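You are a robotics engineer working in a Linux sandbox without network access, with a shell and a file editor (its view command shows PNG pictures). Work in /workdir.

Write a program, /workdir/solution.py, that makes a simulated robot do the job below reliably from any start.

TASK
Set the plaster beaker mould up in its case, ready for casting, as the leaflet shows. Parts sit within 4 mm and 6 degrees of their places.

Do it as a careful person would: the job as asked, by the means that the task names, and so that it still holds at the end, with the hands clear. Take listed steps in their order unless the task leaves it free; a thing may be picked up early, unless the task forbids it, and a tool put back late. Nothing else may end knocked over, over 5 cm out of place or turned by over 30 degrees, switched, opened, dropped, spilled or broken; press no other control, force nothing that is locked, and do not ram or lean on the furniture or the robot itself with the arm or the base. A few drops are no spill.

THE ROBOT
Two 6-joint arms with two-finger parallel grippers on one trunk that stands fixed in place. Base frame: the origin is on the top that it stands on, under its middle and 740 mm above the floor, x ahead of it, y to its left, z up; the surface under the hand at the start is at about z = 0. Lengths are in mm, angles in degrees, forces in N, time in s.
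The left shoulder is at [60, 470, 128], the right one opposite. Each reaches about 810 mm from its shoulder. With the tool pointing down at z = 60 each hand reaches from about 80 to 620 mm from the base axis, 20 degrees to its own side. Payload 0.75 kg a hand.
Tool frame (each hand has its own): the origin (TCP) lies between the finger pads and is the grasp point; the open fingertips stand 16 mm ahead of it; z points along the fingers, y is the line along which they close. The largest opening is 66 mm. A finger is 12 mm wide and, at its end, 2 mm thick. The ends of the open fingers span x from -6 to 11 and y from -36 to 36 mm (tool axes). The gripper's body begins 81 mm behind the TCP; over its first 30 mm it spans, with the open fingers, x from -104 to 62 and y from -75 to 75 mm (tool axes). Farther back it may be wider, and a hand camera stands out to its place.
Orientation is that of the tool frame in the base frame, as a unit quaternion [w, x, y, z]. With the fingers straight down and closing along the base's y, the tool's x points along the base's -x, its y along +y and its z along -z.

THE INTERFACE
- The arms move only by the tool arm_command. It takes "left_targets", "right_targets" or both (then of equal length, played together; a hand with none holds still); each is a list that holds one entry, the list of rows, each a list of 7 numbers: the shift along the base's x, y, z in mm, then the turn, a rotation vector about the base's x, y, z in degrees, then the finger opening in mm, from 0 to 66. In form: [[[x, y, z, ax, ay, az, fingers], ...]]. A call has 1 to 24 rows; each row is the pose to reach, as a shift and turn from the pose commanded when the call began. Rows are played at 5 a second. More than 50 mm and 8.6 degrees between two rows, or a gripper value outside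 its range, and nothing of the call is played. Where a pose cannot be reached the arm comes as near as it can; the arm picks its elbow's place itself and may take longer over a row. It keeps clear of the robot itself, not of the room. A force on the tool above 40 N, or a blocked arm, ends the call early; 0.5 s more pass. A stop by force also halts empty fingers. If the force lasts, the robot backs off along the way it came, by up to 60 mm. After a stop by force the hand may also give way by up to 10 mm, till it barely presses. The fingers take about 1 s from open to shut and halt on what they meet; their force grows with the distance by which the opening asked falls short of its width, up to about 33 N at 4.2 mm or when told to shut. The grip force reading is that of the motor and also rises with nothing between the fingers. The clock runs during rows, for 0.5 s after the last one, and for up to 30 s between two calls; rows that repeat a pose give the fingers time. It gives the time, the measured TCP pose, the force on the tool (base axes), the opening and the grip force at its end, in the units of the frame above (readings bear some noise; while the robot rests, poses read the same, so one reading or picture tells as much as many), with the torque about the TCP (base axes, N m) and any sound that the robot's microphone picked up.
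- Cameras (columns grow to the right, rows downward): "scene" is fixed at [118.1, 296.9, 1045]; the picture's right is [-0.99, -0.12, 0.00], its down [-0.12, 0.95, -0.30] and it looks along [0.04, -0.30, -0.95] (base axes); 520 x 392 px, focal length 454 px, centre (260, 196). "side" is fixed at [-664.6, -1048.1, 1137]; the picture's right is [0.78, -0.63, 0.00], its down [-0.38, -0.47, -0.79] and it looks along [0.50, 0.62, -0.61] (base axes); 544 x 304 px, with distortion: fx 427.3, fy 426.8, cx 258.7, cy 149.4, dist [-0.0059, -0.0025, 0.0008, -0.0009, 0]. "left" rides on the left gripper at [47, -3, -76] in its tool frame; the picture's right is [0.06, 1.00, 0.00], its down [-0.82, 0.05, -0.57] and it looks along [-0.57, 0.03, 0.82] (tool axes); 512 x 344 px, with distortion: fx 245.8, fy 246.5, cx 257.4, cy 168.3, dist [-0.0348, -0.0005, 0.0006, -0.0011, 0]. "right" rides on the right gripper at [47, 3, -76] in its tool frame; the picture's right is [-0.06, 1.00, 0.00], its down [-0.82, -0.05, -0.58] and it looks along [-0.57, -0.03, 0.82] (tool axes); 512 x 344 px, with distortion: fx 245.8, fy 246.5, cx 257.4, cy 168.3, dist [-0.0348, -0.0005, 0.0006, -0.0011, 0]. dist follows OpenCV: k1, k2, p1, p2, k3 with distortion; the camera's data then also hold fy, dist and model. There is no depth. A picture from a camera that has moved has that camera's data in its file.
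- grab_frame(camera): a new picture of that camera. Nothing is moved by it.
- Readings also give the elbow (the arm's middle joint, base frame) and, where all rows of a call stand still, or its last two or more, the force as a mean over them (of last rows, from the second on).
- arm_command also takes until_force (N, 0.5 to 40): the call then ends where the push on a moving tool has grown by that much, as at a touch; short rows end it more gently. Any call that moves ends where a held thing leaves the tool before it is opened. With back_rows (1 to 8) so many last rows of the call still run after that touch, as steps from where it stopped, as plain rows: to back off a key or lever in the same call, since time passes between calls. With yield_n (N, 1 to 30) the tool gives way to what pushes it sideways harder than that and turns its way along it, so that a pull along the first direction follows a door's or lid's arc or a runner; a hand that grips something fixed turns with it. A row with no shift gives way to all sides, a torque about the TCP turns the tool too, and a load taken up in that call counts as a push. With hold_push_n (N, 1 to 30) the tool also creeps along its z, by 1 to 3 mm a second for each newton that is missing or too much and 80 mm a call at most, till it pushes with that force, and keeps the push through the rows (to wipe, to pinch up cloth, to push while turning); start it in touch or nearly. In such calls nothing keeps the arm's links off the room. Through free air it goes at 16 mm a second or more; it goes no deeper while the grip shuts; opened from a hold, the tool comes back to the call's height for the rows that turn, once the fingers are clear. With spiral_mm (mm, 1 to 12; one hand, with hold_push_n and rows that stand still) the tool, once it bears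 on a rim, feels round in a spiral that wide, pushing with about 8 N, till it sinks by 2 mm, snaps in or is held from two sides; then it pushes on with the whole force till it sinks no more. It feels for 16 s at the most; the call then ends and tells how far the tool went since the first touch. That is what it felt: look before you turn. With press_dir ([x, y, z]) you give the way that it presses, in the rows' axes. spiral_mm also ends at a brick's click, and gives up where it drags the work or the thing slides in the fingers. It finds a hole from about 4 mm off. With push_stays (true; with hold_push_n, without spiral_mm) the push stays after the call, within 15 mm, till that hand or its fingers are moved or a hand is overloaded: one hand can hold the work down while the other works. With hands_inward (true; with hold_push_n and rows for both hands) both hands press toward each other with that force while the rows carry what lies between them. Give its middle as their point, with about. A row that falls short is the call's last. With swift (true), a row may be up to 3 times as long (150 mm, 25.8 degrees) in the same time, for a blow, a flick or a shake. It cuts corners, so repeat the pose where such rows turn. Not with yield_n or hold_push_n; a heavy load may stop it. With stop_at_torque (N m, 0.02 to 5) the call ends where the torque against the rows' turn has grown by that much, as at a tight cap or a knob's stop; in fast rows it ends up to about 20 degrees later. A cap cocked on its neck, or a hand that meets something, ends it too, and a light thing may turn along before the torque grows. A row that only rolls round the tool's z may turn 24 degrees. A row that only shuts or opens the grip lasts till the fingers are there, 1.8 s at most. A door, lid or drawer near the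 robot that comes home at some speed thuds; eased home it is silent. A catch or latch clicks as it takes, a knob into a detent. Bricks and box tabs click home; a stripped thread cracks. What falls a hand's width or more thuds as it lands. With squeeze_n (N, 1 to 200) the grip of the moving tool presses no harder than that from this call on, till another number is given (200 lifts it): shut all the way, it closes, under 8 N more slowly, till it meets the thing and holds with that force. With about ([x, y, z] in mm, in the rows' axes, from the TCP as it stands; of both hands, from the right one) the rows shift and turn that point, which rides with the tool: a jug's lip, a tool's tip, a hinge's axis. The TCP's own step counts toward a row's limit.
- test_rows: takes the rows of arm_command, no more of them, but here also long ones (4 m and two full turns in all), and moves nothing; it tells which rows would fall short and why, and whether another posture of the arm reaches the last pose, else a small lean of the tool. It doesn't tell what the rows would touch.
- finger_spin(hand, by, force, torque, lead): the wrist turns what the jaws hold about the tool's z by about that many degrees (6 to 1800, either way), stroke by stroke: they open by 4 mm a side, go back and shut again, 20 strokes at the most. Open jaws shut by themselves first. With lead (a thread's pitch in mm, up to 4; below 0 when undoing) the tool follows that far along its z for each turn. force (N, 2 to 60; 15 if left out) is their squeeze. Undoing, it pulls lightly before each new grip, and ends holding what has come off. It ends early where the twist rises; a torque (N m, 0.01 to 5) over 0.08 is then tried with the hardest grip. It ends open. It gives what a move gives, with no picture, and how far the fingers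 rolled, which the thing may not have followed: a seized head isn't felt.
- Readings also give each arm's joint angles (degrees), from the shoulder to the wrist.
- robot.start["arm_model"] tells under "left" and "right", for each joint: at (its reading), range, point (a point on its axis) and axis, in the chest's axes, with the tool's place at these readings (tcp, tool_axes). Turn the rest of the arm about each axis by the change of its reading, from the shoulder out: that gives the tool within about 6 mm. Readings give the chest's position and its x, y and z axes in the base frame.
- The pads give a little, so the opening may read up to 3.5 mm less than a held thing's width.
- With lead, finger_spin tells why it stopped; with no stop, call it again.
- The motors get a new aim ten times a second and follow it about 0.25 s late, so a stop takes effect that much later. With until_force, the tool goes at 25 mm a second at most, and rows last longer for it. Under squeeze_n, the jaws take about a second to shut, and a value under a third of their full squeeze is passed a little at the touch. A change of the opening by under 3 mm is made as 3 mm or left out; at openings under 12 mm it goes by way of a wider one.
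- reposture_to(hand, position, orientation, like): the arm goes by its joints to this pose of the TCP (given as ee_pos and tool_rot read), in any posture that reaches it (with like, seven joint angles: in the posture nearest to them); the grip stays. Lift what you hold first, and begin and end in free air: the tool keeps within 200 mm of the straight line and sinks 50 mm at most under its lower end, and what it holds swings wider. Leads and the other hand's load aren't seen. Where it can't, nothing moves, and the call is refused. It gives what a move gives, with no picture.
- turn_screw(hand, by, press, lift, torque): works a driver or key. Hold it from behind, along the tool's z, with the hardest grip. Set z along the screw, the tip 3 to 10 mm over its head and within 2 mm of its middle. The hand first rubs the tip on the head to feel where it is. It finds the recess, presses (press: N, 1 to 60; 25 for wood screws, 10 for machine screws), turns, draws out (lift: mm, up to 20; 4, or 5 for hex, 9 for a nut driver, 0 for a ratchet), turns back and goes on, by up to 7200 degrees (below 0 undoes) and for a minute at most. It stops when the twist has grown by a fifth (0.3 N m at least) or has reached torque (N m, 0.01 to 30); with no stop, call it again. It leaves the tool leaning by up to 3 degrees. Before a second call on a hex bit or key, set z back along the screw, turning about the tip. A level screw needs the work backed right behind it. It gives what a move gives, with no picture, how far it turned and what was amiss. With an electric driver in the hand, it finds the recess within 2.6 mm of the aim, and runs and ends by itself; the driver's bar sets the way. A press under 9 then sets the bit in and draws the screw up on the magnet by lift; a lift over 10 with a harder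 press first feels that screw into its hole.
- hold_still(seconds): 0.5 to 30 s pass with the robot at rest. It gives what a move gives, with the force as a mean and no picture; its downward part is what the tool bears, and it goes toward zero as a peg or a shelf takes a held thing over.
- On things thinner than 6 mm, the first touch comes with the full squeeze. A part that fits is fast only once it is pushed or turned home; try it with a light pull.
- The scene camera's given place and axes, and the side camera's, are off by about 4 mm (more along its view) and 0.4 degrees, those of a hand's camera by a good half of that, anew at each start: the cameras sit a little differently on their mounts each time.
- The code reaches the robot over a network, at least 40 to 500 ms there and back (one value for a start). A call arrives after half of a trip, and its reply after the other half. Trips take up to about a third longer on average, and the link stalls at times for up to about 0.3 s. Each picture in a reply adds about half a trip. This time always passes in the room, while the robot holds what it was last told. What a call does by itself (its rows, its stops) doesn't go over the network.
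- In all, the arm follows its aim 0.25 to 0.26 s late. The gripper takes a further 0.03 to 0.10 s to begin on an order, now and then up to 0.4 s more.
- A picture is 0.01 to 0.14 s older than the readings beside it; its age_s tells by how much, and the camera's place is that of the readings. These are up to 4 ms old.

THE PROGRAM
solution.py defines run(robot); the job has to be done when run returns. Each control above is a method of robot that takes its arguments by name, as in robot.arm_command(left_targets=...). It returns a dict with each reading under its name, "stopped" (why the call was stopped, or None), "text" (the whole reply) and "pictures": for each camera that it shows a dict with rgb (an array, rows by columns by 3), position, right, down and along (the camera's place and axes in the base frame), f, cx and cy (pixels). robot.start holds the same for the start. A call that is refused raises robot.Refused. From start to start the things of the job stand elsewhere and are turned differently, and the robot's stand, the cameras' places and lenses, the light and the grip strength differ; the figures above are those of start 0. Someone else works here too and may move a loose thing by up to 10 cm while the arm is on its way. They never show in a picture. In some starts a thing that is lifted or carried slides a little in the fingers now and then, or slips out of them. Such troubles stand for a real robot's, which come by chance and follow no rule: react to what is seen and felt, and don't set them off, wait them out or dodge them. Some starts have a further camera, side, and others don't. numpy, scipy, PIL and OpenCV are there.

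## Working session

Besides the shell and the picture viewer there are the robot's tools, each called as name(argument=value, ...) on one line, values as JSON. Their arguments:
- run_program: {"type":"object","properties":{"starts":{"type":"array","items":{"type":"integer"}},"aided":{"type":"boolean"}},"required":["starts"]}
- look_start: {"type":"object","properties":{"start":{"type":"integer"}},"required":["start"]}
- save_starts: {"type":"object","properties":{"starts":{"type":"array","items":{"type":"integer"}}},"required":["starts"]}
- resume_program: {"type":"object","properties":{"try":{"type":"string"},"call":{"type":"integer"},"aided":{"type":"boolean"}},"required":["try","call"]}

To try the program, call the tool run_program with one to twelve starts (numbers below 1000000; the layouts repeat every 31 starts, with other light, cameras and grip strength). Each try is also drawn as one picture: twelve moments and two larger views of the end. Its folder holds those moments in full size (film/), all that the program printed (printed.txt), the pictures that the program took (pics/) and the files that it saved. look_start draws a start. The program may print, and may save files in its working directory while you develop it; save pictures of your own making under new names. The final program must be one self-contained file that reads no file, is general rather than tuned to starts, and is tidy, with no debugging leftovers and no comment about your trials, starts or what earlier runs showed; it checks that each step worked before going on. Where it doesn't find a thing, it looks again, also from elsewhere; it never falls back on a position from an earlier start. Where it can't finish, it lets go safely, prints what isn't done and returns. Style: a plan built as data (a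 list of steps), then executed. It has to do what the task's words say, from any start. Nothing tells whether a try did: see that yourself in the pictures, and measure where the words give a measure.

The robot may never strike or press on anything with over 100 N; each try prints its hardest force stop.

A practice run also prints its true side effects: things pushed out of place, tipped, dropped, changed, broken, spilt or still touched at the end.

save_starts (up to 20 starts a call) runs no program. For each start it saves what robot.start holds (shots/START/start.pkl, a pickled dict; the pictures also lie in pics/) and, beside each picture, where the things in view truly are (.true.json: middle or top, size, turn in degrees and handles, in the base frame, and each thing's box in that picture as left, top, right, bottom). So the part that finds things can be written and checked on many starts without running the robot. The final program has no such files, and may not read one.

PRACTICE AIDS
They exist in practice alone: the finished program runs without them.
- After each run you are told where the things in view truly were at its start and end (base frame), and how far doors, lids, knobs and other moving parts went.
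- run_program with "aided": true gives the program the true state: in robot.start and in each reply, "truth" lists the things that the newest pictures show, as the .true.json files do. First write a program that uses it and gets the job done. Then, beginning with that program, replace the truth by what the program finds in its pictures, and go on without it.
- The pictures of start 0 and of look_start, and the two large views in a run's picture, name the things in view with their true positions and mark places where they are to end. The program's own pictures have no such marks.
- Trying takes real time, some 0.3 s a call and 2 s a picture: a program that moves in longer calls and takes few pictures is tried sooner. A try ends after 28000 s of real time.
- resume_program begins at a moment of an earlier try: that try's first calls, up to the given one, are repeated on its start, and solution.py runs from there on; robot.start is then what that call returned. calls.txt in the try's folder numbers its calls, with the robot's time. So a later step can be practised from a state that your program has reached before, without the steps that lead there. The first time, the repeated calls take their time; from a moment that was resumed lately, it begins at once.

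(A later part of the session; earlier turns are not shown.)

```bash
cd /workdir && cat src/c_world.py src/d_motion.py
```

```text
# ---------------------------------------------------------------- kinematics

SHOULDERS = {'left': np.array([60.0, 470, 128]), 'right': np.array([60.0, -470, 128])}
JOINT_AXES = 'zyyzyz'
LINKS = [shift(), shift(), shift(60, 0, 300), shift(0, 0, 300), shift(), shift()]
HAND_LENGTH = 199.8
JOINTS_LOW = np.array([-165, -95, 23, -100, 14, -166])
JOINTS_HIGH = np.array([165, 64, 168, 100, 119, 166])


def joint_frames(side, joints):
    """The frame behind each joint, and last the tool's."""
    frames = [shift(*SHOULDERS[side])]
    for link, axis, angle in zip(LINKS, JOINT_AXES, joints):
        frames.append(frames[-1] @ link @ turn(axis, angle))
    return frames[1:] + [frames[-1] @ shift(z=HAND_LENGTH)]


def tool_at(side, joints):
    return joint_frames(side, joints)[-1]


def joint_twists(frames):
    return np.array([adjoint(frame)[:, 3 + 'xyz'.index(axis)] for frame, axis in zip(frames, JOINT_AXES)]).T


def joints_for(side, tool):
    """Joint angles with the elbow up; beyond its reach the arm is stretched toward the pose."""
    wrist = tool[:3, 3] - HAND_LENGTH * tool[:3, 2] - SHOULDERS[side]
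    upper, lower, offset = np.hypot(60, 300), 300, np.arctan2(60, 300)
    bend = np.arccos(np.clip((wrist @ wrist - upper ** 2 - lower ** 2) / (2 * upper * lower), -1, 1))
    rise = np.arctan2(np.hypot(*wrist[:2]), wrist[2]) - np.arctan2(lower * np.sin(bend), upper + lower * np.cos(bend))
    arm = np.array([np.arctan2(wrist[1], wrist[0]), rise - offset, bend + offset]) / RADIAN
    hand = (turn('z', arm[0]) @ turn('y', arm[1] + arm[2])).T @ tool
    return np.r_[arm, np.arctan2(hand[1, 2], hand[0, 2]) / RADIAN, lean_of(hand),
                 np.arctan2(hand[2, 1], -hand[2, 0]) / RADIAN]


def within_limits(joints, margin=0.0):
    return bool(((joints > JOINTS_LOW + margin) & (joints < JOINTS_HIGH - margin)).all())


# ---------------------------------------------------------------- what is known of the room

# How freely a thing moves, along and round each axis.
ON_TABLE = np.array([1, 1, 0.03, 0.03, 0.03, 1])
IN_FINGERS = np.array([0.8, 0.15, 1.2, 0.35, 1.5, 0.6])


class Node:
    """A frame that the filter estimates, relative to its parent or to the base."""

    def __init__(self, span, parent=None, pose=None):
        self.span, self.parent, self.pose = span, parent, pose

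    def locate(self, change):
        """Its pose in the base frame after a change of the state, and its twist per further change."""
        pose, gain = self.parent.locate(change) if self.parent else (np.eye(4), np.zeros((6, len(change))))
        pose = pose @ self.pose @ from_twist(change[self.span])
        gain[:, self.span] += adjoint(pose)
        return pose, gain

    def commit(self, change):
        if self.pose is not None:
            self.pose = self.pose @ from_twist(change[self.span])

    @property
    def place(self):
        return self.parent.place @ self.pose if self.parent else self.pose


class Thing(Node):
    """A part, the case or the leaflet; its pose is None while it is not found."""

    def __init__(self, span, kind):
        super().__init__(span)
        self.kind, self.last_seen = kind, None

    @property
    def middle(self):
        return carry(self.place, (self.kind.shape.low + self.kind.shape.high) / 2)


class Hand:
    """An arm's true tool frame. It differs from the read one by errors of the arm's foot and
    joints, which stay, and by a small remainder that changes with the posture."""

    ERRORS = [6, 3, 2.5, 0.3, 0.35, 0.05] + [1, 0.5, 0.5, 2.8, 2, 1.8] + [0.35] * 3 + [0.08] * 3

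    def __init__(self, span, side):
        self.span, self.side = span, side
        self.errors = np.zeros(18)
        self.joints, self.opening, self.joints_seen = None, None, None

    def frames(self, joints, errors=None):
        errors = self.errors if errors is None else errors
        foot = shift(*SHOULDERS[self.side]) @ from_twist(errors[:6]) @ shift(*-SHOULDERS[self.side])
        frames = [foot @ frame for frame in joint_frames(self.side, joints + errors[6:12])]
        frames[-1] = frames[-1] @ from_twist(errors[12:])
        return frames

    def locate(self, change):
        frames = self.frames(self.joints, self.errors + change[self.span])
        gain = np.zeros((6, len(change)))
        gain[:, self.span] = np.hstack([adjoint(shift(*SHOULDERS[self.side])), joint_twists(frames),
                                        adjoint(frames[-1])])
        return frames[-1], gain

    def commit(self, change):
        self.errors = self.errors + change[self.span]

    @property
    def place(self):
        return self.frames(self.joints)[-1]

    def joints_for(self, tool):
        """The joint readings at which the tool is truly at this pose."""
        foot = shift(*SHOULDERS[self.side]) @ from_twist(self.errors[:6]) @ shift(*-SHOULDERS[self.side])
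        return joints_for(self.side, inverse(foot) @ tool @ inverse(from_twist(self.errors[12:]))) - self.errors[6:12]

    def solids(self, joints=None, opening=None):
        """The fingers, then the gripper, then the arm's links."""
        frames = self.frames(self.joints if joints is None else joints)
        opening = self.opening if opening is None else opening
        return ([(shape, frames[-1] @ shift(y=side * opening / 2)) for side, shape in FINGERS.items()]
                + [(shape, frames[-1]) for shape in GRIPPER] + [(FOREARM, frames[2])]
                + [(shape, frames[1]) for shape in UPPER_ARM])


FIXTURES = MAST + [(shape, shift(*shoulder)) for shape in ARM_BASE for shoulder in SHOULDERS.values()]


class World:
    """Kalman filter over both arms, the cameras and the things."""

    def __init__(self, start):
        self.covariance = np.zeros((0, 0))
        self.hands = {side: Hand(self._extend(Hand.ERRORS), side) for side in SHOULDERS}
        self.read(start)
        self.cameras = {'scene': Node(self._extend([3, 3, 6, 0.3, 0.3, 0.3]), None,
                                      camera_pose(start['pictures']['scene']))}
        self.mounts = {}
        for side, hand in self.hands.items():
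            self.mounts[side] = inverse(hand.place) @ camera_pose(start['pictures'][side])
            self.cameras[side] = Node(self._extend([1.7, 1.7, 3.2, 0.2, 0.2, 0.2]), hand, self.mounts[side])
        kinds = [LEAFLET, CASE, BAND, CUP, FOOT] + [SIDE] * 4 + [COLLAR] * 2
        self.things = [Thing(self._extend([1] * 6), kind) for kind in kinds]
        self.leaflet, self.case = self.things[:2]

    def _extend(self, sigmas):
        size = len(self.covariance)
        self.covariance = np.diag(np.r_[np.diag(self.covariance), np.square(sigmas)])
        return slice(size, size + len(sigmas))

    def read(self, reply):
        for side, hand in self.hands.items():
            w, x, y, z = reply[f'{side}_tool_rot']
            tool = pose_from(Rotation.from_quat([x, y, z, w]).as_matrix(), reply[f'{side}_ee_pos'])
            hand.joints, hand.opening = joints_for(side, tool), reply[f'{side}_width']

    @property
    def known(self):
        return [thing for thing in self.things if thing.pose is not None]

    @property
    def missing(self):
        return [thing for thing in self.things if thing.pose is None]

    def put(self, thing, parent, place, sigmas):
        """Starts a thing's estimate anew, at a pose in the base frame."""
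        thing.parent, thing.pose = parent, inverse(parent.place) @ place if parent else place
        self.covariance[thing.span], self.covariance[:, thing.span] = 0, 0
        self.loosen(thing, sigmas)

    def loosen(self, thing, sigmas, frame=np.eye(4)):
        """Allows that a thing has moved by about so much, along and round the axes of a frame on it."""
        self.covariance = self.covariance.copy()
        self.covariance[thing.span, thing.span] += adjoint(frame) @ np.diag(np.square(sigmas)) @ adjoint(frame).T

    def forget(self, thing):
        thing.last_seen, thing.parent, thing.pose = tuple(thing.middle[:2]), None, None

    def solids(self, camera, without=()):
        """All that may hide something, as this camera has it before it."""
        solids = [(thing.kind.shape, thing.place) for thing in self.known if thing not in without] + FIXTURES
        for hand in self.hands.values():
            solids += hand.solids()[:2 if camera.parent is hand else None]
        return [(shape, inverse(camera.place) @ pose) for shape, pose in solids]

    def share_in_sight(self, point):
        """How much of the table round a point the camera above sees."""
        camera = self.cameras['scene']
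        cells = np.mgrid[-100:101:20, -100:101:20].reshape(2, -1).T + point
        return 1 - Blockers(self.solids(camera)).hide(carry(inverse(camera.place), ring(cells, 10))).mean()

    def take_in(self, name, picture):
        """Notes where a picture was taken from, and gives its view."""
        if name in self.hands:
            self.hands[name].joints = joints_for(name, camera_pose(picture) @ inverse(self.mounts[name]))
        for hand in self.hands.values():
            moved = np.inf if hand.joints_seen is None else np.linalg.norm(hand.joints - hand.joints_seen)
            kept, hand.joints_seen = 0.97 * np.exp(-moved / 40), hand.joints
            rest = slice(hand.span.stop - 6, hand.span.stop)
            hand.errors[12:] *= kept
            self.covariance[rest] *= kept
            self.covariance[:, rest] *= kept
            self.covariance[rest, rest] += (1 - kept ** 2) * np.diag(np.square(Hand.ERRORS[12:]))
        return View(picture)

    def before(self, camera, node, change):
        """A node's pose before a camera, and its twist there per change of the state."""
        (eye, eye_gain), (pose, gain) = camera.locate(change), node.locate(change)
        return inverse(eye) @ pose, adjoint(inverse(pose)) @ (gain - eye_gain)

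    def _sight(self, view, camera, things, change):
        eye = camera.locate(change)[0]
        solids = [(shape, inverse(eye) @ camera.place @ pose) for shape, pose in self.solids(camera, self.known)]
        poses = {thing: inverse(eye) @ thing.locate(change)[0] for thing in self.known}
        if camera.parent:
            solids[len(FIXTURES):] = self.solids(camera, self.known)[len(FIXTURES):]
        blockers = Blockers(solids + [(thing.kind.shape, pose) for thing, pose in poses.items()])
        sighted = {thing: Edges.of_shape(view, thing.kind, poses[thing], blockers) for thing in things}
        return {thing: edges for thing, edges in sighted.items() if len(edges.points) >= 12}

    def _solve(self, camera, sighted, change, reaches):
        """Iterated Kalman update; gives the change of the state and the covariance after it."""
        misfit = np.diag(np.square([0.15, 0.15, 0.15, 0.1, 0.1, 0.1]))
        for reach in reaches:
            information, pull = np.zeros_like(self.covariance), np.zeros(len(change))
            for node, edges in sighted.items():
                pose, gain = self.before(camera, node, change)
                matrix, vector = edges.equations(pose, reach)
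                damp = np.linalg.inv(np.eye(6) + matrix @ misfit)
                information += gain.T @ damp @ matrix @ gain
                pull += gain.T @ damp @ vector
            after = np.linalg.solve(np.eye(len(change)) + self.covariance @ information, self.covariance)
            change = after @ (information @ change + pull)
        return change, (after + after.T) / 2

    def _seek(self, view, camera, sighted, change):
        """Widens the search for some nodes that move as one, if they are too uncertain for tracking."""
        lead = max(sighted, key=lambda node: len(sighted[node].points))
        frame, gain = self.before(camera, lead, change)
        spread = gain @ self.covariance @ gain.T
        middle = sighted[lead].points.mean(0)
        size = np.linalg.norm(sighted[lead].points - middle, axis=1).max()
        local = adjoint(shift(*-middle)) @ spread @ adjoint(shift(*-middle)).T
        doubt = np.sqrt(np.trace(local[:3, :3]) + np.trace(local[3:, 3:]) * (size * RADIAN) ** 2)
        if doubt * view.focal[0] / carry(frame, middle)[2] < 4:
            return change
        pairs = [(edges, self.before(camera, node, change)[0]) for node, edges in sighted.items()]
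        twist = seek(view, pairs, spread, frame)
        return change + self.covariance @ gain.T @ np.linalg.solve(spread + 1e-6 * np.eye(6), twist)

    def _commit(self, change, covariance):
        self.covariance = covariance
        for node in [*self.hands.values(), *self.cameras.values(), *self.things]:
            node.commit(change)

    def fit_fingers(self, view, side):
        """Learns from the fingers in a hand's picture how its camera sits."""
        camera, hand = self.cameras[side], self.hands[side]
        sighted = {hand: Edges.of_fingers(view, hand.opening)}
        change = self._seek(view, camera, sighted, np.zeros(len(self.covariance)))
        change, covariance = self._solve(camera, sighted, change, (4, 3, 2, 2))
        match = sighted[hand].match(self.before(camera, hand, change)[0])
        if match.sharp > 0.7:
            self._commit(change, covariance)
        return match.sharp > 0.7

    def track(self, view, name, doubted=None):
        """Fits the known things to a picture, and tells how well each of them matches.

        The doubted thing, or else the whole scene, is sought more widely first. Things
        that do not match are left out of the update.
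        """
        camera, none = self.cameras[name], np.zeros(len(self.covariance))
        things = [thing for thing in self.known if thing is not self.leaflet]
        matches = dict.fromkeys(self.things, Match())
        sighted, start = self._sight(view, camera, things, none), none
        room = {thing: edges for thing, edges in sighted.items()
                if not (doubted and doubted in (thing, thing.parent)) and not isinstance(thing.parent, Hand)}
        if room:
            start = self._seek(view, camera, room, start)
        if doubted in sighted:
            if room:
                start = self._solve(camera, self._sight(view, camera, room, start), start, (6, 4, 3))[0]
            start = self._seek(view, camera, {doubted: sighted[doubted]}, start)
        if start.any():
            sighted = self._sight(view, camera, things, start)
        while sighted:
            change = self._solve(camera, sighted, start, (6, 5, 4, 3))[0]
            sighted = self._sight(view, camera, sighted, change)
            change, covariance = self._solve(camera, sighted, change, (3, 2, 2))
            matches.update({thing: edges.match(self.before(camera, thing, change)[0])
                            for thing, edges in sighted.items()})
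            if not any(matches[thing].bad for thing in sighted):
                if any(matches[thing].good for thing in sighted):
                    self._commit(change, covariance)
                break
            sighted = {thing: edges for thing, edges in sighted.items() if not matches[thing].bad}
        return matches

    def refit(self, view, name, thing, spreads, frame=np.eye(4)):
        """Tracks a thing that may have moved. While it matches poorly, ever wider moves are tried; the best stays."""
        nodes = [self, *self.hands.values(), *self.cameras.values(), *self.things]

        def state():
            return [dict(vars(node)) for node in nodes]

        def restore(saved):
            for node, values in zip(nodes, saved):
                vars(node).update(values)

        first, fits = state(), []
        for sigmas in spreads:
            restore(first)
            self.loosen(thing, sigmas, frame)
            match = self.track(view, name, thing)[thing]
            fits.append((match.sharp - 0.05 * len(fits), match, state()))
            if match.sharp > 0.68:
                break
        _, match, best = max(fits, key=lambda fit: fit[0])
        restore(best)
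        return match

    def find_missing(self, view, name):
        """Searches a picture for the missing things, standing anywhere on the table."""
        camera = self.cameras[name]
        for kinds in ([LEAFLET], [CASE], [BAND, CUP, SIDE, COLLAR, FOOT]):
            if not any(thing.kind in kinds for thing in self.missing):
                continue
            solids = self.solids(camera)
            taken = silhouette(view, solids)
            offers = []
            for kind in kinds:
                wanted = sum(thing.kind is kind for thing in self.missing)
                if wanted or kind in (SIDE, COLLAR):
                    for pose in scan(view, camera.place, kind, *search_grid(kind), taken, 6 + 2 * wanted):
                        pose, match, alone = fit_standing(view, camera.place, kind, pose, solids)
                        merit = match.sharp + 0.5 * match.filled + 0.3 * alone
                        if match.seen and merit > (0.6 if kind is LEAFLET else 1.22):
                            offers.append((merit, kind, pose))
            claimed = [(thing.kind, thing.place) for thing in self.known if not isinstance(thing.parent, Hand)]
            for _, kind, pose in sorted(offers, key=lambda offer: -offer[0]):
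                if not any(overlap(kind, pose, *other) for other in claimed):
                    claimed.append((kind, pose))
                    thing = next((thing for thing in self.missing if thing.kind is kind), None)
                    if thing:
                        self.put(thing, None, squared(kind, pose), ON_TABLE * (4, 4, 1, 1, 1, 3))


def search_grid(kind):
    """The cells and the turns at which a kind of thing is looked for."""
    if kind is LEAFLET:
        return np.mgrid[380:850:9, -500:500:9].reshape(2, -1).T, np.arange(-130, -49, 4)
    step = 5 if kind is CASE else 3
    cells = np.mgrid[-100:660:step, -640:640:step].reshape(2, -1).T
    return cells, np.arange(0, kind.period or 1, 10 if kind.period == 360 else 5)


def overlap(kind, pose, other_kind, other_pose):
    """Whether two standing things would share their ground."""
    if LEAFLET in (kind, other_kind):
        return False
    one, other = [(kind.shape, pose)], [(other_kind.shape, other_pose)]
    return min(Obstacles(one).gap(other), Obstacles(other).gap(one)) < -3


def squared(kind, pose):
    """Of the case's like poses, the one in which its y points away from the robot."""
    if kind is not CASE:
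        return pose
    return pose @ turn('z', -90 * np.round((yaw_of(pose) + 90) / 90))


# ---------------------------------------------------------------- moving an arm

WIDEST = 66


class Arm:
    """Brings an arm's joints to rest at wanted readings.

    Friction leaves each joint behind its command, by an amount that depends on the way it
    last turned. The commands lead by that lag, and the lag is learnt from every free move.
    """

    def __init__(self, robot, world, side):
        self.robot, self.world, self.side, self.hand = robot, world, side, world.hands[side]
        self.learnt = np.zeros((2, 6))
        self.command, self.opening = self.hand.joints, WIDEST
        self.load = None

    def lags(self, joints):
        """Reading less command, for joints that rise (first row) and for joints that fall."""
        frames = joint_frames(self.side, joints)
        elbow, wrist = ((inverse(frames[0]) @ frames[k])[0, 3] for k in (2, 3))
        sag = (0.75 * elbow + 1.25 * wrist) / 102 - 6
        return self.learnt + [[-0.12, 0.12 + 0.08 * sag, -0.12, -0.07, -0.16, -0.12],
                              [0.11, 2.15 + 0.25 * sag, 0.85, 0.12, 0.25, 0.18]]

    def anchor(self):
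        """Gives the arm a known command, the one that holds it where it is."""
        self.command = np.clip(self.hand.joints - self.lags(self.hand.joints).mean(0), JOINTS_LOW, JOINTS_HIGH)
        tool = tool_at(self.side, self.command)
        x, y, z, w = Rotation.from_matrix(tool[:3, :3]).as_quat().tolist()
        self.world.read(self.robot.reposture_to(hand=self.side, position=tool[:3, 3].tolist(),
                                                orientation=[w, x, y, z]))

    def _step(self, start, end):
        start, end = tool_at(self.side, start), tool_at(self.side, end)
        return np.r_[end[:3, 3] - start[:3, 3], to_twist(end @ inverse(start))[3:]]

    def play(self, commands, **options):
        """Plays joint commands, one a row, with more rows where a step would be too long."""
        rows = [self.command]
        for command in commands:
            step = self._step(rows[-1], command)
            count = 1 + int(max(np.linalg.norm(step[:3]) / 42, np.linalg.norm(step[3:]) / 7.4))
            rows += list(np.linspace(rows[-1], command, count + 1)[1:])
        for first in range(1, len(rows), 24):
            batch = rows[first:first + 24]
            targets = [[*self._step(self.command, row).tolist(), float(self.opening)] for row in batch]
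            reply = self.robot.arm_command(**{f'{self.side}_targets': [targets]}, **options)
            self.world.read(reply)
            self.command = batch[-1]
            if reply['stopped'] or 'out of reach' in reply['text']:
                self.anchor()
                raise Setback(reply['stopped'] or f'the {self.side} arm fell short')

    def follow(self, path, learn=True):
        """Goes through a list of joint readings, and then rests every joint in the middle of its friction."""
        commands, at, command = [], self.hand.joints, self.command
        way = travelled = np.zeros(6)
        for joints in path:
            heading = np.where(abs(joints - at) > 0.015, np.sign(joints - at), 0)
            rising, falling = self.lags(joints)
            lag = np.where(heading > 0, rising, falling)
            if not commands:
                command = np.where(heading, 0.25 * command + 0.75 * (at - lag), command)
                commands.append(command)
            command = np.where(heading, joints - lag, command)
            travelled = np.where(heading * way < 0, 0, travelled) + abs(heading * (joints - at))
            way, at = np.where(heading, heading, way), np.where(heading, joints, at)
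            commands.append(command)
        self.play(commands + [command, command, np.where(way, at - self.lags(at).mean(0), command)])
        if learn:
            missed = np.clip(self.hand.joints - at, -1, 1) * (travelled > 0.4)
            self.learnt += missed * np.where([way > 0, way < 0], 0.5, 0.25)

    def swing(self, stops):
        """Goes by its joints from stop to stop, slowing at each."""
        path, at = [], self.hand.joints
        for stop in stops:
            length = max(np.linalg.norm(self._step(at, stop)[:3]) / 22, abs(stop - at).max() / 4.2)
            path += [at + (stop - at) * share for share in eased(length)]
            at = stop
        self.follow(path)

    def _checked(self, path):
        if not all(within_limits(joints, 0.5) for joints in path):
            raise Setback(f'the {self.side} arm cannot reach that far')
        return path

    def slide(self, tools, pace=12, learn=True):
        """Takes the tool in straight lines through some true poses, by about this many mm a row."""
        path, at = [], self.hand.place
        for tool in tools:
            twist = to_twist(inverse(at) @ tool)
            length = max(np.linalg.norm(twist[:3]) / pace, np.linalg.norm(twist[3:]) / 3)
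            path += [self.hand.joints_for(at @ from_twist(twist * share)) for share in eased(length)]
            at = tool
        self.follow(self._checked(path), learn)

    def lift(self, height):
        """Raises the tool by this much, or as far as the arm reaches."""
        for rise in np.arange(height, 0, -8):
            if within_limits(self.hand.joints_for(shift(z=rise) @ self.hand.place), 3):
                return self.slide([shift(z=rise) @ self.hand.place])

    def miss(self, tool, point, joints=None):
        """The shift of a point given in the tool's frame, and the turn, that are lacking to a pose."""
        at = self.hand.place if joints is None else self.hand.frames(joints)[-1]
        return np.r_[carry(tool, point) - carry(at, point), to_twist(tool @ inverse(at))[3:]]

    def _trimmed(self, joints, tool, point):
        """The posture with a point of the tool brought over its place, by the joints that have little friction."""
        fine, frames = np.eye(6)[:, [0, 3, 4, 5]], self.hand.frames(joints)
        weights = np.diag(1 / np.array([0.15, 0.15, 5, 0.7, 0.7, 0.2]))
        gain = adjoint(shift(*-carry(frames[-1], point))) @ joint_twists(frames) @ fine
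        return joints + fine @ np.linalg.lstsq(weights @ gain, weights @ self.miss(tool, point, joints), rcond=None)[0]

    def trim(self, tool, point, near):
        """Brings a point of the tool this near to the upright through its place at a pose."""
        for _ in range(3):
            miss = self.miss(tool, point)
            if np.hypot(*miss[:2]) < near and abs(miss[5]) < near:
                break
            self.follow([self._trimmed(self.hand.joints, tool, point)], learn=False)

    def steer(self, tools, point):
        """Leads a point of the tool through poses, one a row, that differ mainly in their height."""
        levels = [self.hand.joints_for(shift(z=self.miss(tool, point)[2]) @ self.hand.place) for tool in tools]
        path = [self._trimmed(joints, tool, point) for joints, tool in zip(levels, tools)]
        self.follow(self._checked(path), learn=False)

    def set_fingers(self, opening, **options):
        self.opening = min(opening, WIDEST)
        self.play([self.command] * 7, **options)


def eased(length):
    """Shares of a way that start and end slowly, a few more than its length in rows."""
    if length < 1e-3:
        return []
    return (1 - np.cos(np.linspace(0, np.pi, 2 + int(length + min(length, 2))))[1:]) / 2
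```

```bash
cd /workdir && cat src/e_planning.py
```

```text
# ---------------------------------------------------------------- choosing grips and ways

@dataclass(frozen=True, eq=False)
class WayIn:
    """A part's way to a seat, in shifts from that seat."""
    approach: list       # from where it hovers to where it is about to enter
    stages: list         # each a list of stops (x, y, z, sway on the way there); it is looked at after each stage


@dataclass(frozen=True, eq=False)
class Handling:
    """How a kind of part is held and set in."""
    grips: list          # x, y and z of the fingertips on the part, and the turn of the hand
    width: float         # of the part between the fingers
    squeeze: float
    way_in: WayIn
    hollow: bool = False  # one finger lies in a hollow


def round_grips(height):
    return [(0, 0, height, yaw) for yaw in range(0, 360, 30)]


HOME = (0, 0, -2, 0)
HANDLING = {
    FOOT: Handling(round_grips(11), 49, 200, WayIn([(0, 0, 60), (0, 0, 14)], [[(0, 0, 10, 0), (0, 0, -2, 1.3)]])),
    # A side piece keeps inward to pass the case's rim, and then outward to pass the foot piece.
    SIDE: Handling([(0, -41, 55, yaw) for yaw in (0, 180)], 22.5, 200,
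                   WayIn([(0, -20, 62), (0, -2, 53), (0, 0, 42)],
                         [[(0, 2.5, 38, 0), (0, 2.5, 22.5, 2.4)], [(0, -2, 17, 0), (0, -2, 7, 0.8), HOME]]),
                   hollow=True),
    COLLAR: Handling([(0, -34, 7, yaw) for yaw in (0, 180)], 27.3, 200,
                     WayIn([(0, -12, 42), (0, -1, 26), (0, -0.2, 12)], [[(0, 0, 7, 0), (0, 0, -2, 0.8)]]), hollow=True),
    BAND: Handling([(x, 0, 13, yaw) for x in (-70, 70) for yaw in (0, 180)], 13, 200,
                   WayIn([(0, 0, 70), (0, 0, 50)], [[(0, 0, 32, 1.8)], [(0, 0, 23, 0), (0, 0, 11, 1.2), HOME]])),
    CUP: Handling(round_grips(28), 54, 12, WayIn([(0, 0, 42), (0, 0, 19)], [[(0, 0, 6, 1.3), HOME]])),
}
ONTO_TABLE = WayIn([(0, 0, 45), (0, 0, 12)], [[HOME]])
TILTS = (0, 8, -8, 16, -16, 24, -24, 32, -32)
WATCHING = [(-40, 170), (-28, 180), (-55, 190), (-35, 230), (-52, 250), (-20, 260), (-45, 320)]   # tilt, distance
PARKED = {side: joints_for(side, shift(250, y, 300) @ DOWN) for side, y in (('left', 500), ('right', -500))}


@dataclass(frozen=True, eq=False)
class Transfer:
    """One arm's taking of a part to a seat, which is given in the frame of its bed or of the base."""
    arm: Arm
    part: Thing
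    grip: np.ndarray     # the tool's pose in the part's frame
    bed: Thing
    seat: np.ndarray
    way_in: WayIn

    def goal(self, offset=(0, 0, 0)):
        return (self.bed.place @ self.seat if self.bed else self.seat) @ shift(*offset)

    def tool(self, offset=(0, 0, 0)):
        """Where the tool must be to hold the part, as it now sits in the fingers, at a shift from its seat."""
        return self.goal(offset) @ inverse(self.part.pose)

    @property
    def lead(self):
        """The middle of the held part's bottom, in the tool's frame."""
        return carry(self.part.pose, self.part.kind.base.mean(0) * (1, 1, 0))

    @property
    def offsets(self):
        """The shifts from the seat of some points round the part's bottom."""
        return carry(inverse(self.goal()) @ self.part.place, self.part.kind.base) - self.part.kind.base


def swaying(start, stops):
    """Shifts, a row apart, that lead through stops. Toward a stop with a sway they go slowly, and circle."""
    shifts = []
    for *stop, sway in stops:
        count = 2 + int(abs(stop[2] - start[2]) / (0.55 if sway else 3))
        radii = sway * np.minimum(np.minimum(np.arange(count) + 1, np.arange(count)[::-1]) / 3, 1)
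        shifts += list(np.linspace(start, stop, count + 1)[1:] + ring(arc(radii[:, None], 45, 45 * count, count), 0))
        start = stop
    return shifts


def grips_for(kind):
    """The tool's poses on a kind of part, each with a cost for its tilt.

    The tool tilts about a point between its tips and the part's top, so that the fingers stay in the middle.
    """
    grips = []
    for tilt, (x, y, z, yaw) in itertools.product(TILTS, HANDLING[kind].grips):
        aside = -0.5 * (kind.top[0, 2] - z) * np.tan(tilt * RADIAN) * HANDLING[kind].hollow
        pose = standing(x, y, yaw, z) @ DOWN @ shift(-aside) @ turn('y', tilt) @ inverse(FINGER_TIP)
        grips.append((pose, (tilt / (12 if HANDLING[kind].hollow else 16)) ** 2))
    return grips


def above(kind, grip, height):
    """The grip raised till the fingertips are this high over the part."""
    return shift(z=kind.shape.high[2] + height - (grip @ FINGER_TIP)[2, 3]) @ grip


def like_turns(kind):
    return [turn('z', yaw) for yaw in range(0, 360, kind.period or 30)]


def strain(hand, tools, margin=4.0):
    """A cost that grows as the joints near their limits at these poses; infinite beyond them."""
    cost = 0.0
    for tool in tools:
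        joints = hand.joints_for(tool)
        room = np.minimum(joints - JOINTS_LOW, JOINTS_HIGH - joints)
        if room.min() < margin:
            return np.inf
        cost = max(cost, (np.maximum(1 - room / (10, 10, 25, 10, 10, 12), 0) ** 2).sum() * 4)
    return cost


def gaze(point, yaw, tilt, distance=170):
    """A pose of the tool from which its camera has a point in the free half of its picture."""
    return shift(*point) @ turn('z', yaw) @ DOWN @ turn('y', tilt) @ shift(40, 0, -distance)


def raised(side, joints, height, radius):
    """The posture with the wrist drawn up to a height over the shoulder and in to a radius."""
    frames = joint_frames(side, joints)
    wrist = frames[3][:3, 3] - SHOULDERS[side]
    height = max(height, wrist[2])
    radius = min(radius, np.hypot(*wrist[:2]), np.sqrt(max(585 ** 2 - height ** 2, 0)))
    tool = shift(*(np.r_[unit(wrist[:2]) * radius, height] - wrist)) @ frames[-1]
    return np.clip(joints_for(side, tool), JOINTS_LOW + 4, JOINTS_HIGH - 4)


class Planner:
    def __init__(self, world, arms):
        self.world, self.arms = world, arms

    def obstacles(self, arm, without=(), table=False):
        things = [thing for thing in self.world.known if thing not in without and thing.parent is not arm.hand]
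        others = [solid for other in self.arms if other is not arm for solid in other.hand.solids()]
        own_base = SHOULDERS[arm.side]
        fixtures = [solid for solid in FIXTURES if not np.array_equal(solid[1][:3, 3], own_base)]
        return Obstacles([(thing.kind.shape, thing.place) for thing in things] + others + fixtures + [TABLE] * table)

    @staticmethod
    def body(arm, joints, opening=None):
        """The hand with its forearm and its load."""
        solids = arm.hand.solids(joints, opening)[:-len(UPPER_ARM)]
        if arm.load:
            solids.append((arm.load.kind.shape, arm.hand.frames(joints)[-1] @ arm.load.pose))
        return solids

    def route(self, arm, goal):
        """Stops in joint space that lead to a posture, clear of everything; None if there are none."""
        obstacles, start = self.obstacles(arm, table=True), arm.hand.joints
        ends = [(arm.hand.frames(joints)[-1][:3, 3], obstacles.gap(self.body(arm, joints))) for joints in (start, goal)]

        def spare(joints):
            at = arm.hand.frames(joints)[-1][:3, 3]
            needed = min([30] + [gap - 3 + 0.2 * np.linalg.norm(at - end) for end, gap in ends])
            return obstacles.gap(self.body(arm, joints)) - needed

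        best = (-12, None)
        for radius, height in itertools.product((600, 380), (0, 200, 250, 300, 350, 400)):
            stops = [start] + [raised(arm.side, joints, height, radius) for joints in (start, goal)] + [goal]
            worst = np.inf
            for joints in (joints for a, b in zip(stops, stops[1:])
                           for joints in np.linspace(a, b, 2 + int(abs(b - a).max() / 3))):
                worst = min(worst, spare(joints))
                if worst <= best[0]:
                    break
            else:
                best = (worst, stops[1:])
            if best[0] >= 0:
                break
        return best[1]

    def viewpoints(self, arm, point, distance=170):
        """Postures from which a hand sees a point, the easiest first, each with the turn of the hand."""
        obstacles, found = self.obstacles(arm, table=True), []
        for tilt, yaw in itertools.product((0, -15, 15, -30, 30), range(0, 360, 30)):
            tool = gaze(point, yaw, tilt, distance)
            cost = strain(arm.hand, [tool]) + (tilt / 20) ** 2
            if cost < np.inf and tool[2, 3] > 145:
                joints = arm.hand.joints_for(tool)
                if obstacles.gap(self.body(arm, joints)) > 40:
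                    found.append((cost, yaw, joints))
        return sorted(found, key=lambda option: option[0])

    def watchpoints(self, watcher, transfer):
        """Postures from which the idle hand sees the part enter its seat, out of the other's way; the best first."""
        arm, part, approach = transfer.arm, transfer.part, transfer.way_in.approach
        tools = [transfer.tool(offset) for offset in [(0, 0, 0), (0, 0, 100), approach[0], approach[-1]]]
        busy = [arm.hand.solids(arm.hand.joints_for(tool)) for tool in tools]
        others = [(thing.kind.shape, thing.place) for thing in self.world.known if thing is not part]
        worker, room = Obstacles(sum(busy, [])), self.obstacles(watcher, table=True)
        probes = carry(transfer.goal(approach[-1]), along_outline(part.kind.base, 30)[0])
        found = []
        for (tilt, distance), yaw in itertools.product(WATCHING, range(0, 360, 15)):
            tool = gaze(probes.mean(0) + (0, 0, 12), yaw, tilt, distance)
            cost = strain(watcher.hand, [tool])
            if cost < 2:
                joints = watcher.hand.joints_for(tool)
                body = self.body(watcher, joints)
                if room.gap(body) > 30 and worker.gap(body) > 45:
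                    eye = inverse(tool @ self.world.cameras[watcher.side].pose)
                    blockers = Blockers([(shape, eye @ pose) for shape, pose in others + busy[-1]])
                    found.append((blockers.hide(carry(eye, probes)).mean() + 0.1 * cost + distance / 250, joints))
        return [joints for _, joints in sorted(found, key=lambda option: option[0])]

    def _crowding(self, transfer, source):
        """A cost for how near the hand comes to other things where it takes the part and leaves it."""
        arm, part, grip = transfer.arm, transfer.part, transfer.grip
        mould = [thing for thing in self.world.known if self.world.case in (thing, thing.parent)]
        opening = min(HANDLING[part.kind].width + 20, WIDEST)
        gaps = []
        for bed, tool in ((part.parent, source @ grip), (part.parent, source @ above(part.kind, grip, 30)),
                          (transfer.bed, transfer.goal() @ grip)):
            body = self.body(arm, arm.hand.joints_for(tool), opening)
            gaps.append(self.obstacles(arm, [part] + mould * bool(bed)).gap(body))
        neighbours = [(SIDE.shape, thing.place) for thing in mould if thing.kind is SIDE and thing is not part]
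        if transfer.bed and part.kind is SIDE and neighbours and Obstacles(neighbours).gap(body) < -1:
            return np.inf
        return np.inf if min(gaps) < 2.5 else 12 * max(1 - min(gaps) / 22, 0) ** 2

    def _cheapest(self, sources, bed, seat, way_in, arms):
        """The best transfer to a seat of one of some parts, each given with its pose, and its cost."""
        options = []
        for arm, (part, source) in itertools.product(arms, sources):
            for grip, cost in grips_for(part.kind):
                high = above(part.kind, grip, 30)
                cost += strain(arm.hand, [source @ grip, source @ high])
                for like in like_turns(part.kind) if cost < np.inf else ():
                    transfer = Transfer(arm, part, grip, bed, seat @ like, way_in)
                    tools = [transfer.goal(way_in.approach[0]) @ grip, transfer.goal() @ grip, transfer.goal() @ high]
                    options.append((cost + strain(arm.hand, tools), transfer, source))
        best = np.inf, None
        for cost, transfer, source in sorted(options, key=lambda option: option[0]):
            if cost >= best[0]:
                break
            best = min(best, (cost + self._crowding(transfer, source), transfer), key=lambda option: option[0])
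        return best

    def free_spots(self, part):
        """Poses on the table, well clear of everything, those in the middle of both arms' reach first."""
        others = [(thing.kind.shape, thing.place) for thing in self.world.known if thing is not part]
        obstacles, middle = Obstacles(others + FIXTURES), part.kind.base.mean(0) * (1, 1, 0)
        cells = sorted(itertools.product(range(80, 440, 30), range(-330, 331, 30)),
                       key=lambda cell: np.hypot(cell[0] - 60, abs(cell[1]) + 470))
        for (x, y), yaw in itertools.product(cells, range(0, part.kind.period or 1, 45)):
            pose = standing(x, y, yaw) @ shift(*-middle)
            if obstacles.gap([(part.kind.shape, pose)]) > 28:
                yield pose

    def way_down(self, arm):
        """A transfer of an arm's load to a free spot on the table."""
        part, grip, obstacles = arm.load, inverse(arm.load.pose), self.obstacles(arm)
        for spot in self.free_spots(part):
            for like in like_turns(part.kind)[::2]:
                tools = [spot @ like @ shift(z=height) @ grip for height in (0, 60)]
                if strain(arm.hand, tools) < 3 and obstacles.gap(self.body(arm, arm.hand.joints_for(tools[0]))) > 15:
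                    return Transfer(arm, part, grip, None, spot @ like, ONTO_TABLE)
        raise Setback(f'there is no room to set the {part.kind.name} down')

    def transfer(self, parts, seat):
        """The next transfer toward a seat in the case: straight there, or to where the other arm takes over."""
        case, way_in = self.world.case, HANDLING[parts[0].kind].way_in
        sources = [(part, part.place) for part in parts]
        cost, transfer = self._cheapest(sources, case, seat, way_in, self.arms)
        for spot in itertools.islice(self.free_spots(parts[0]), 60):
            if cost < 7:
                break
            onward = 4 + self._cheapest([(parts[0], spot)], case, seat, way_in, self.arms)[0]
            if onward < cost:
                first, relay = self._cheapest(sources, None, spot, ONTO_TABLE, self.arms)
                if first + onward < cost:
                    cost, transfer = first + onward, relay
        if transfer is None:
            raise Setback(f'no arm can take a {parts[0].kind.name} to its place')
        return transfer
```

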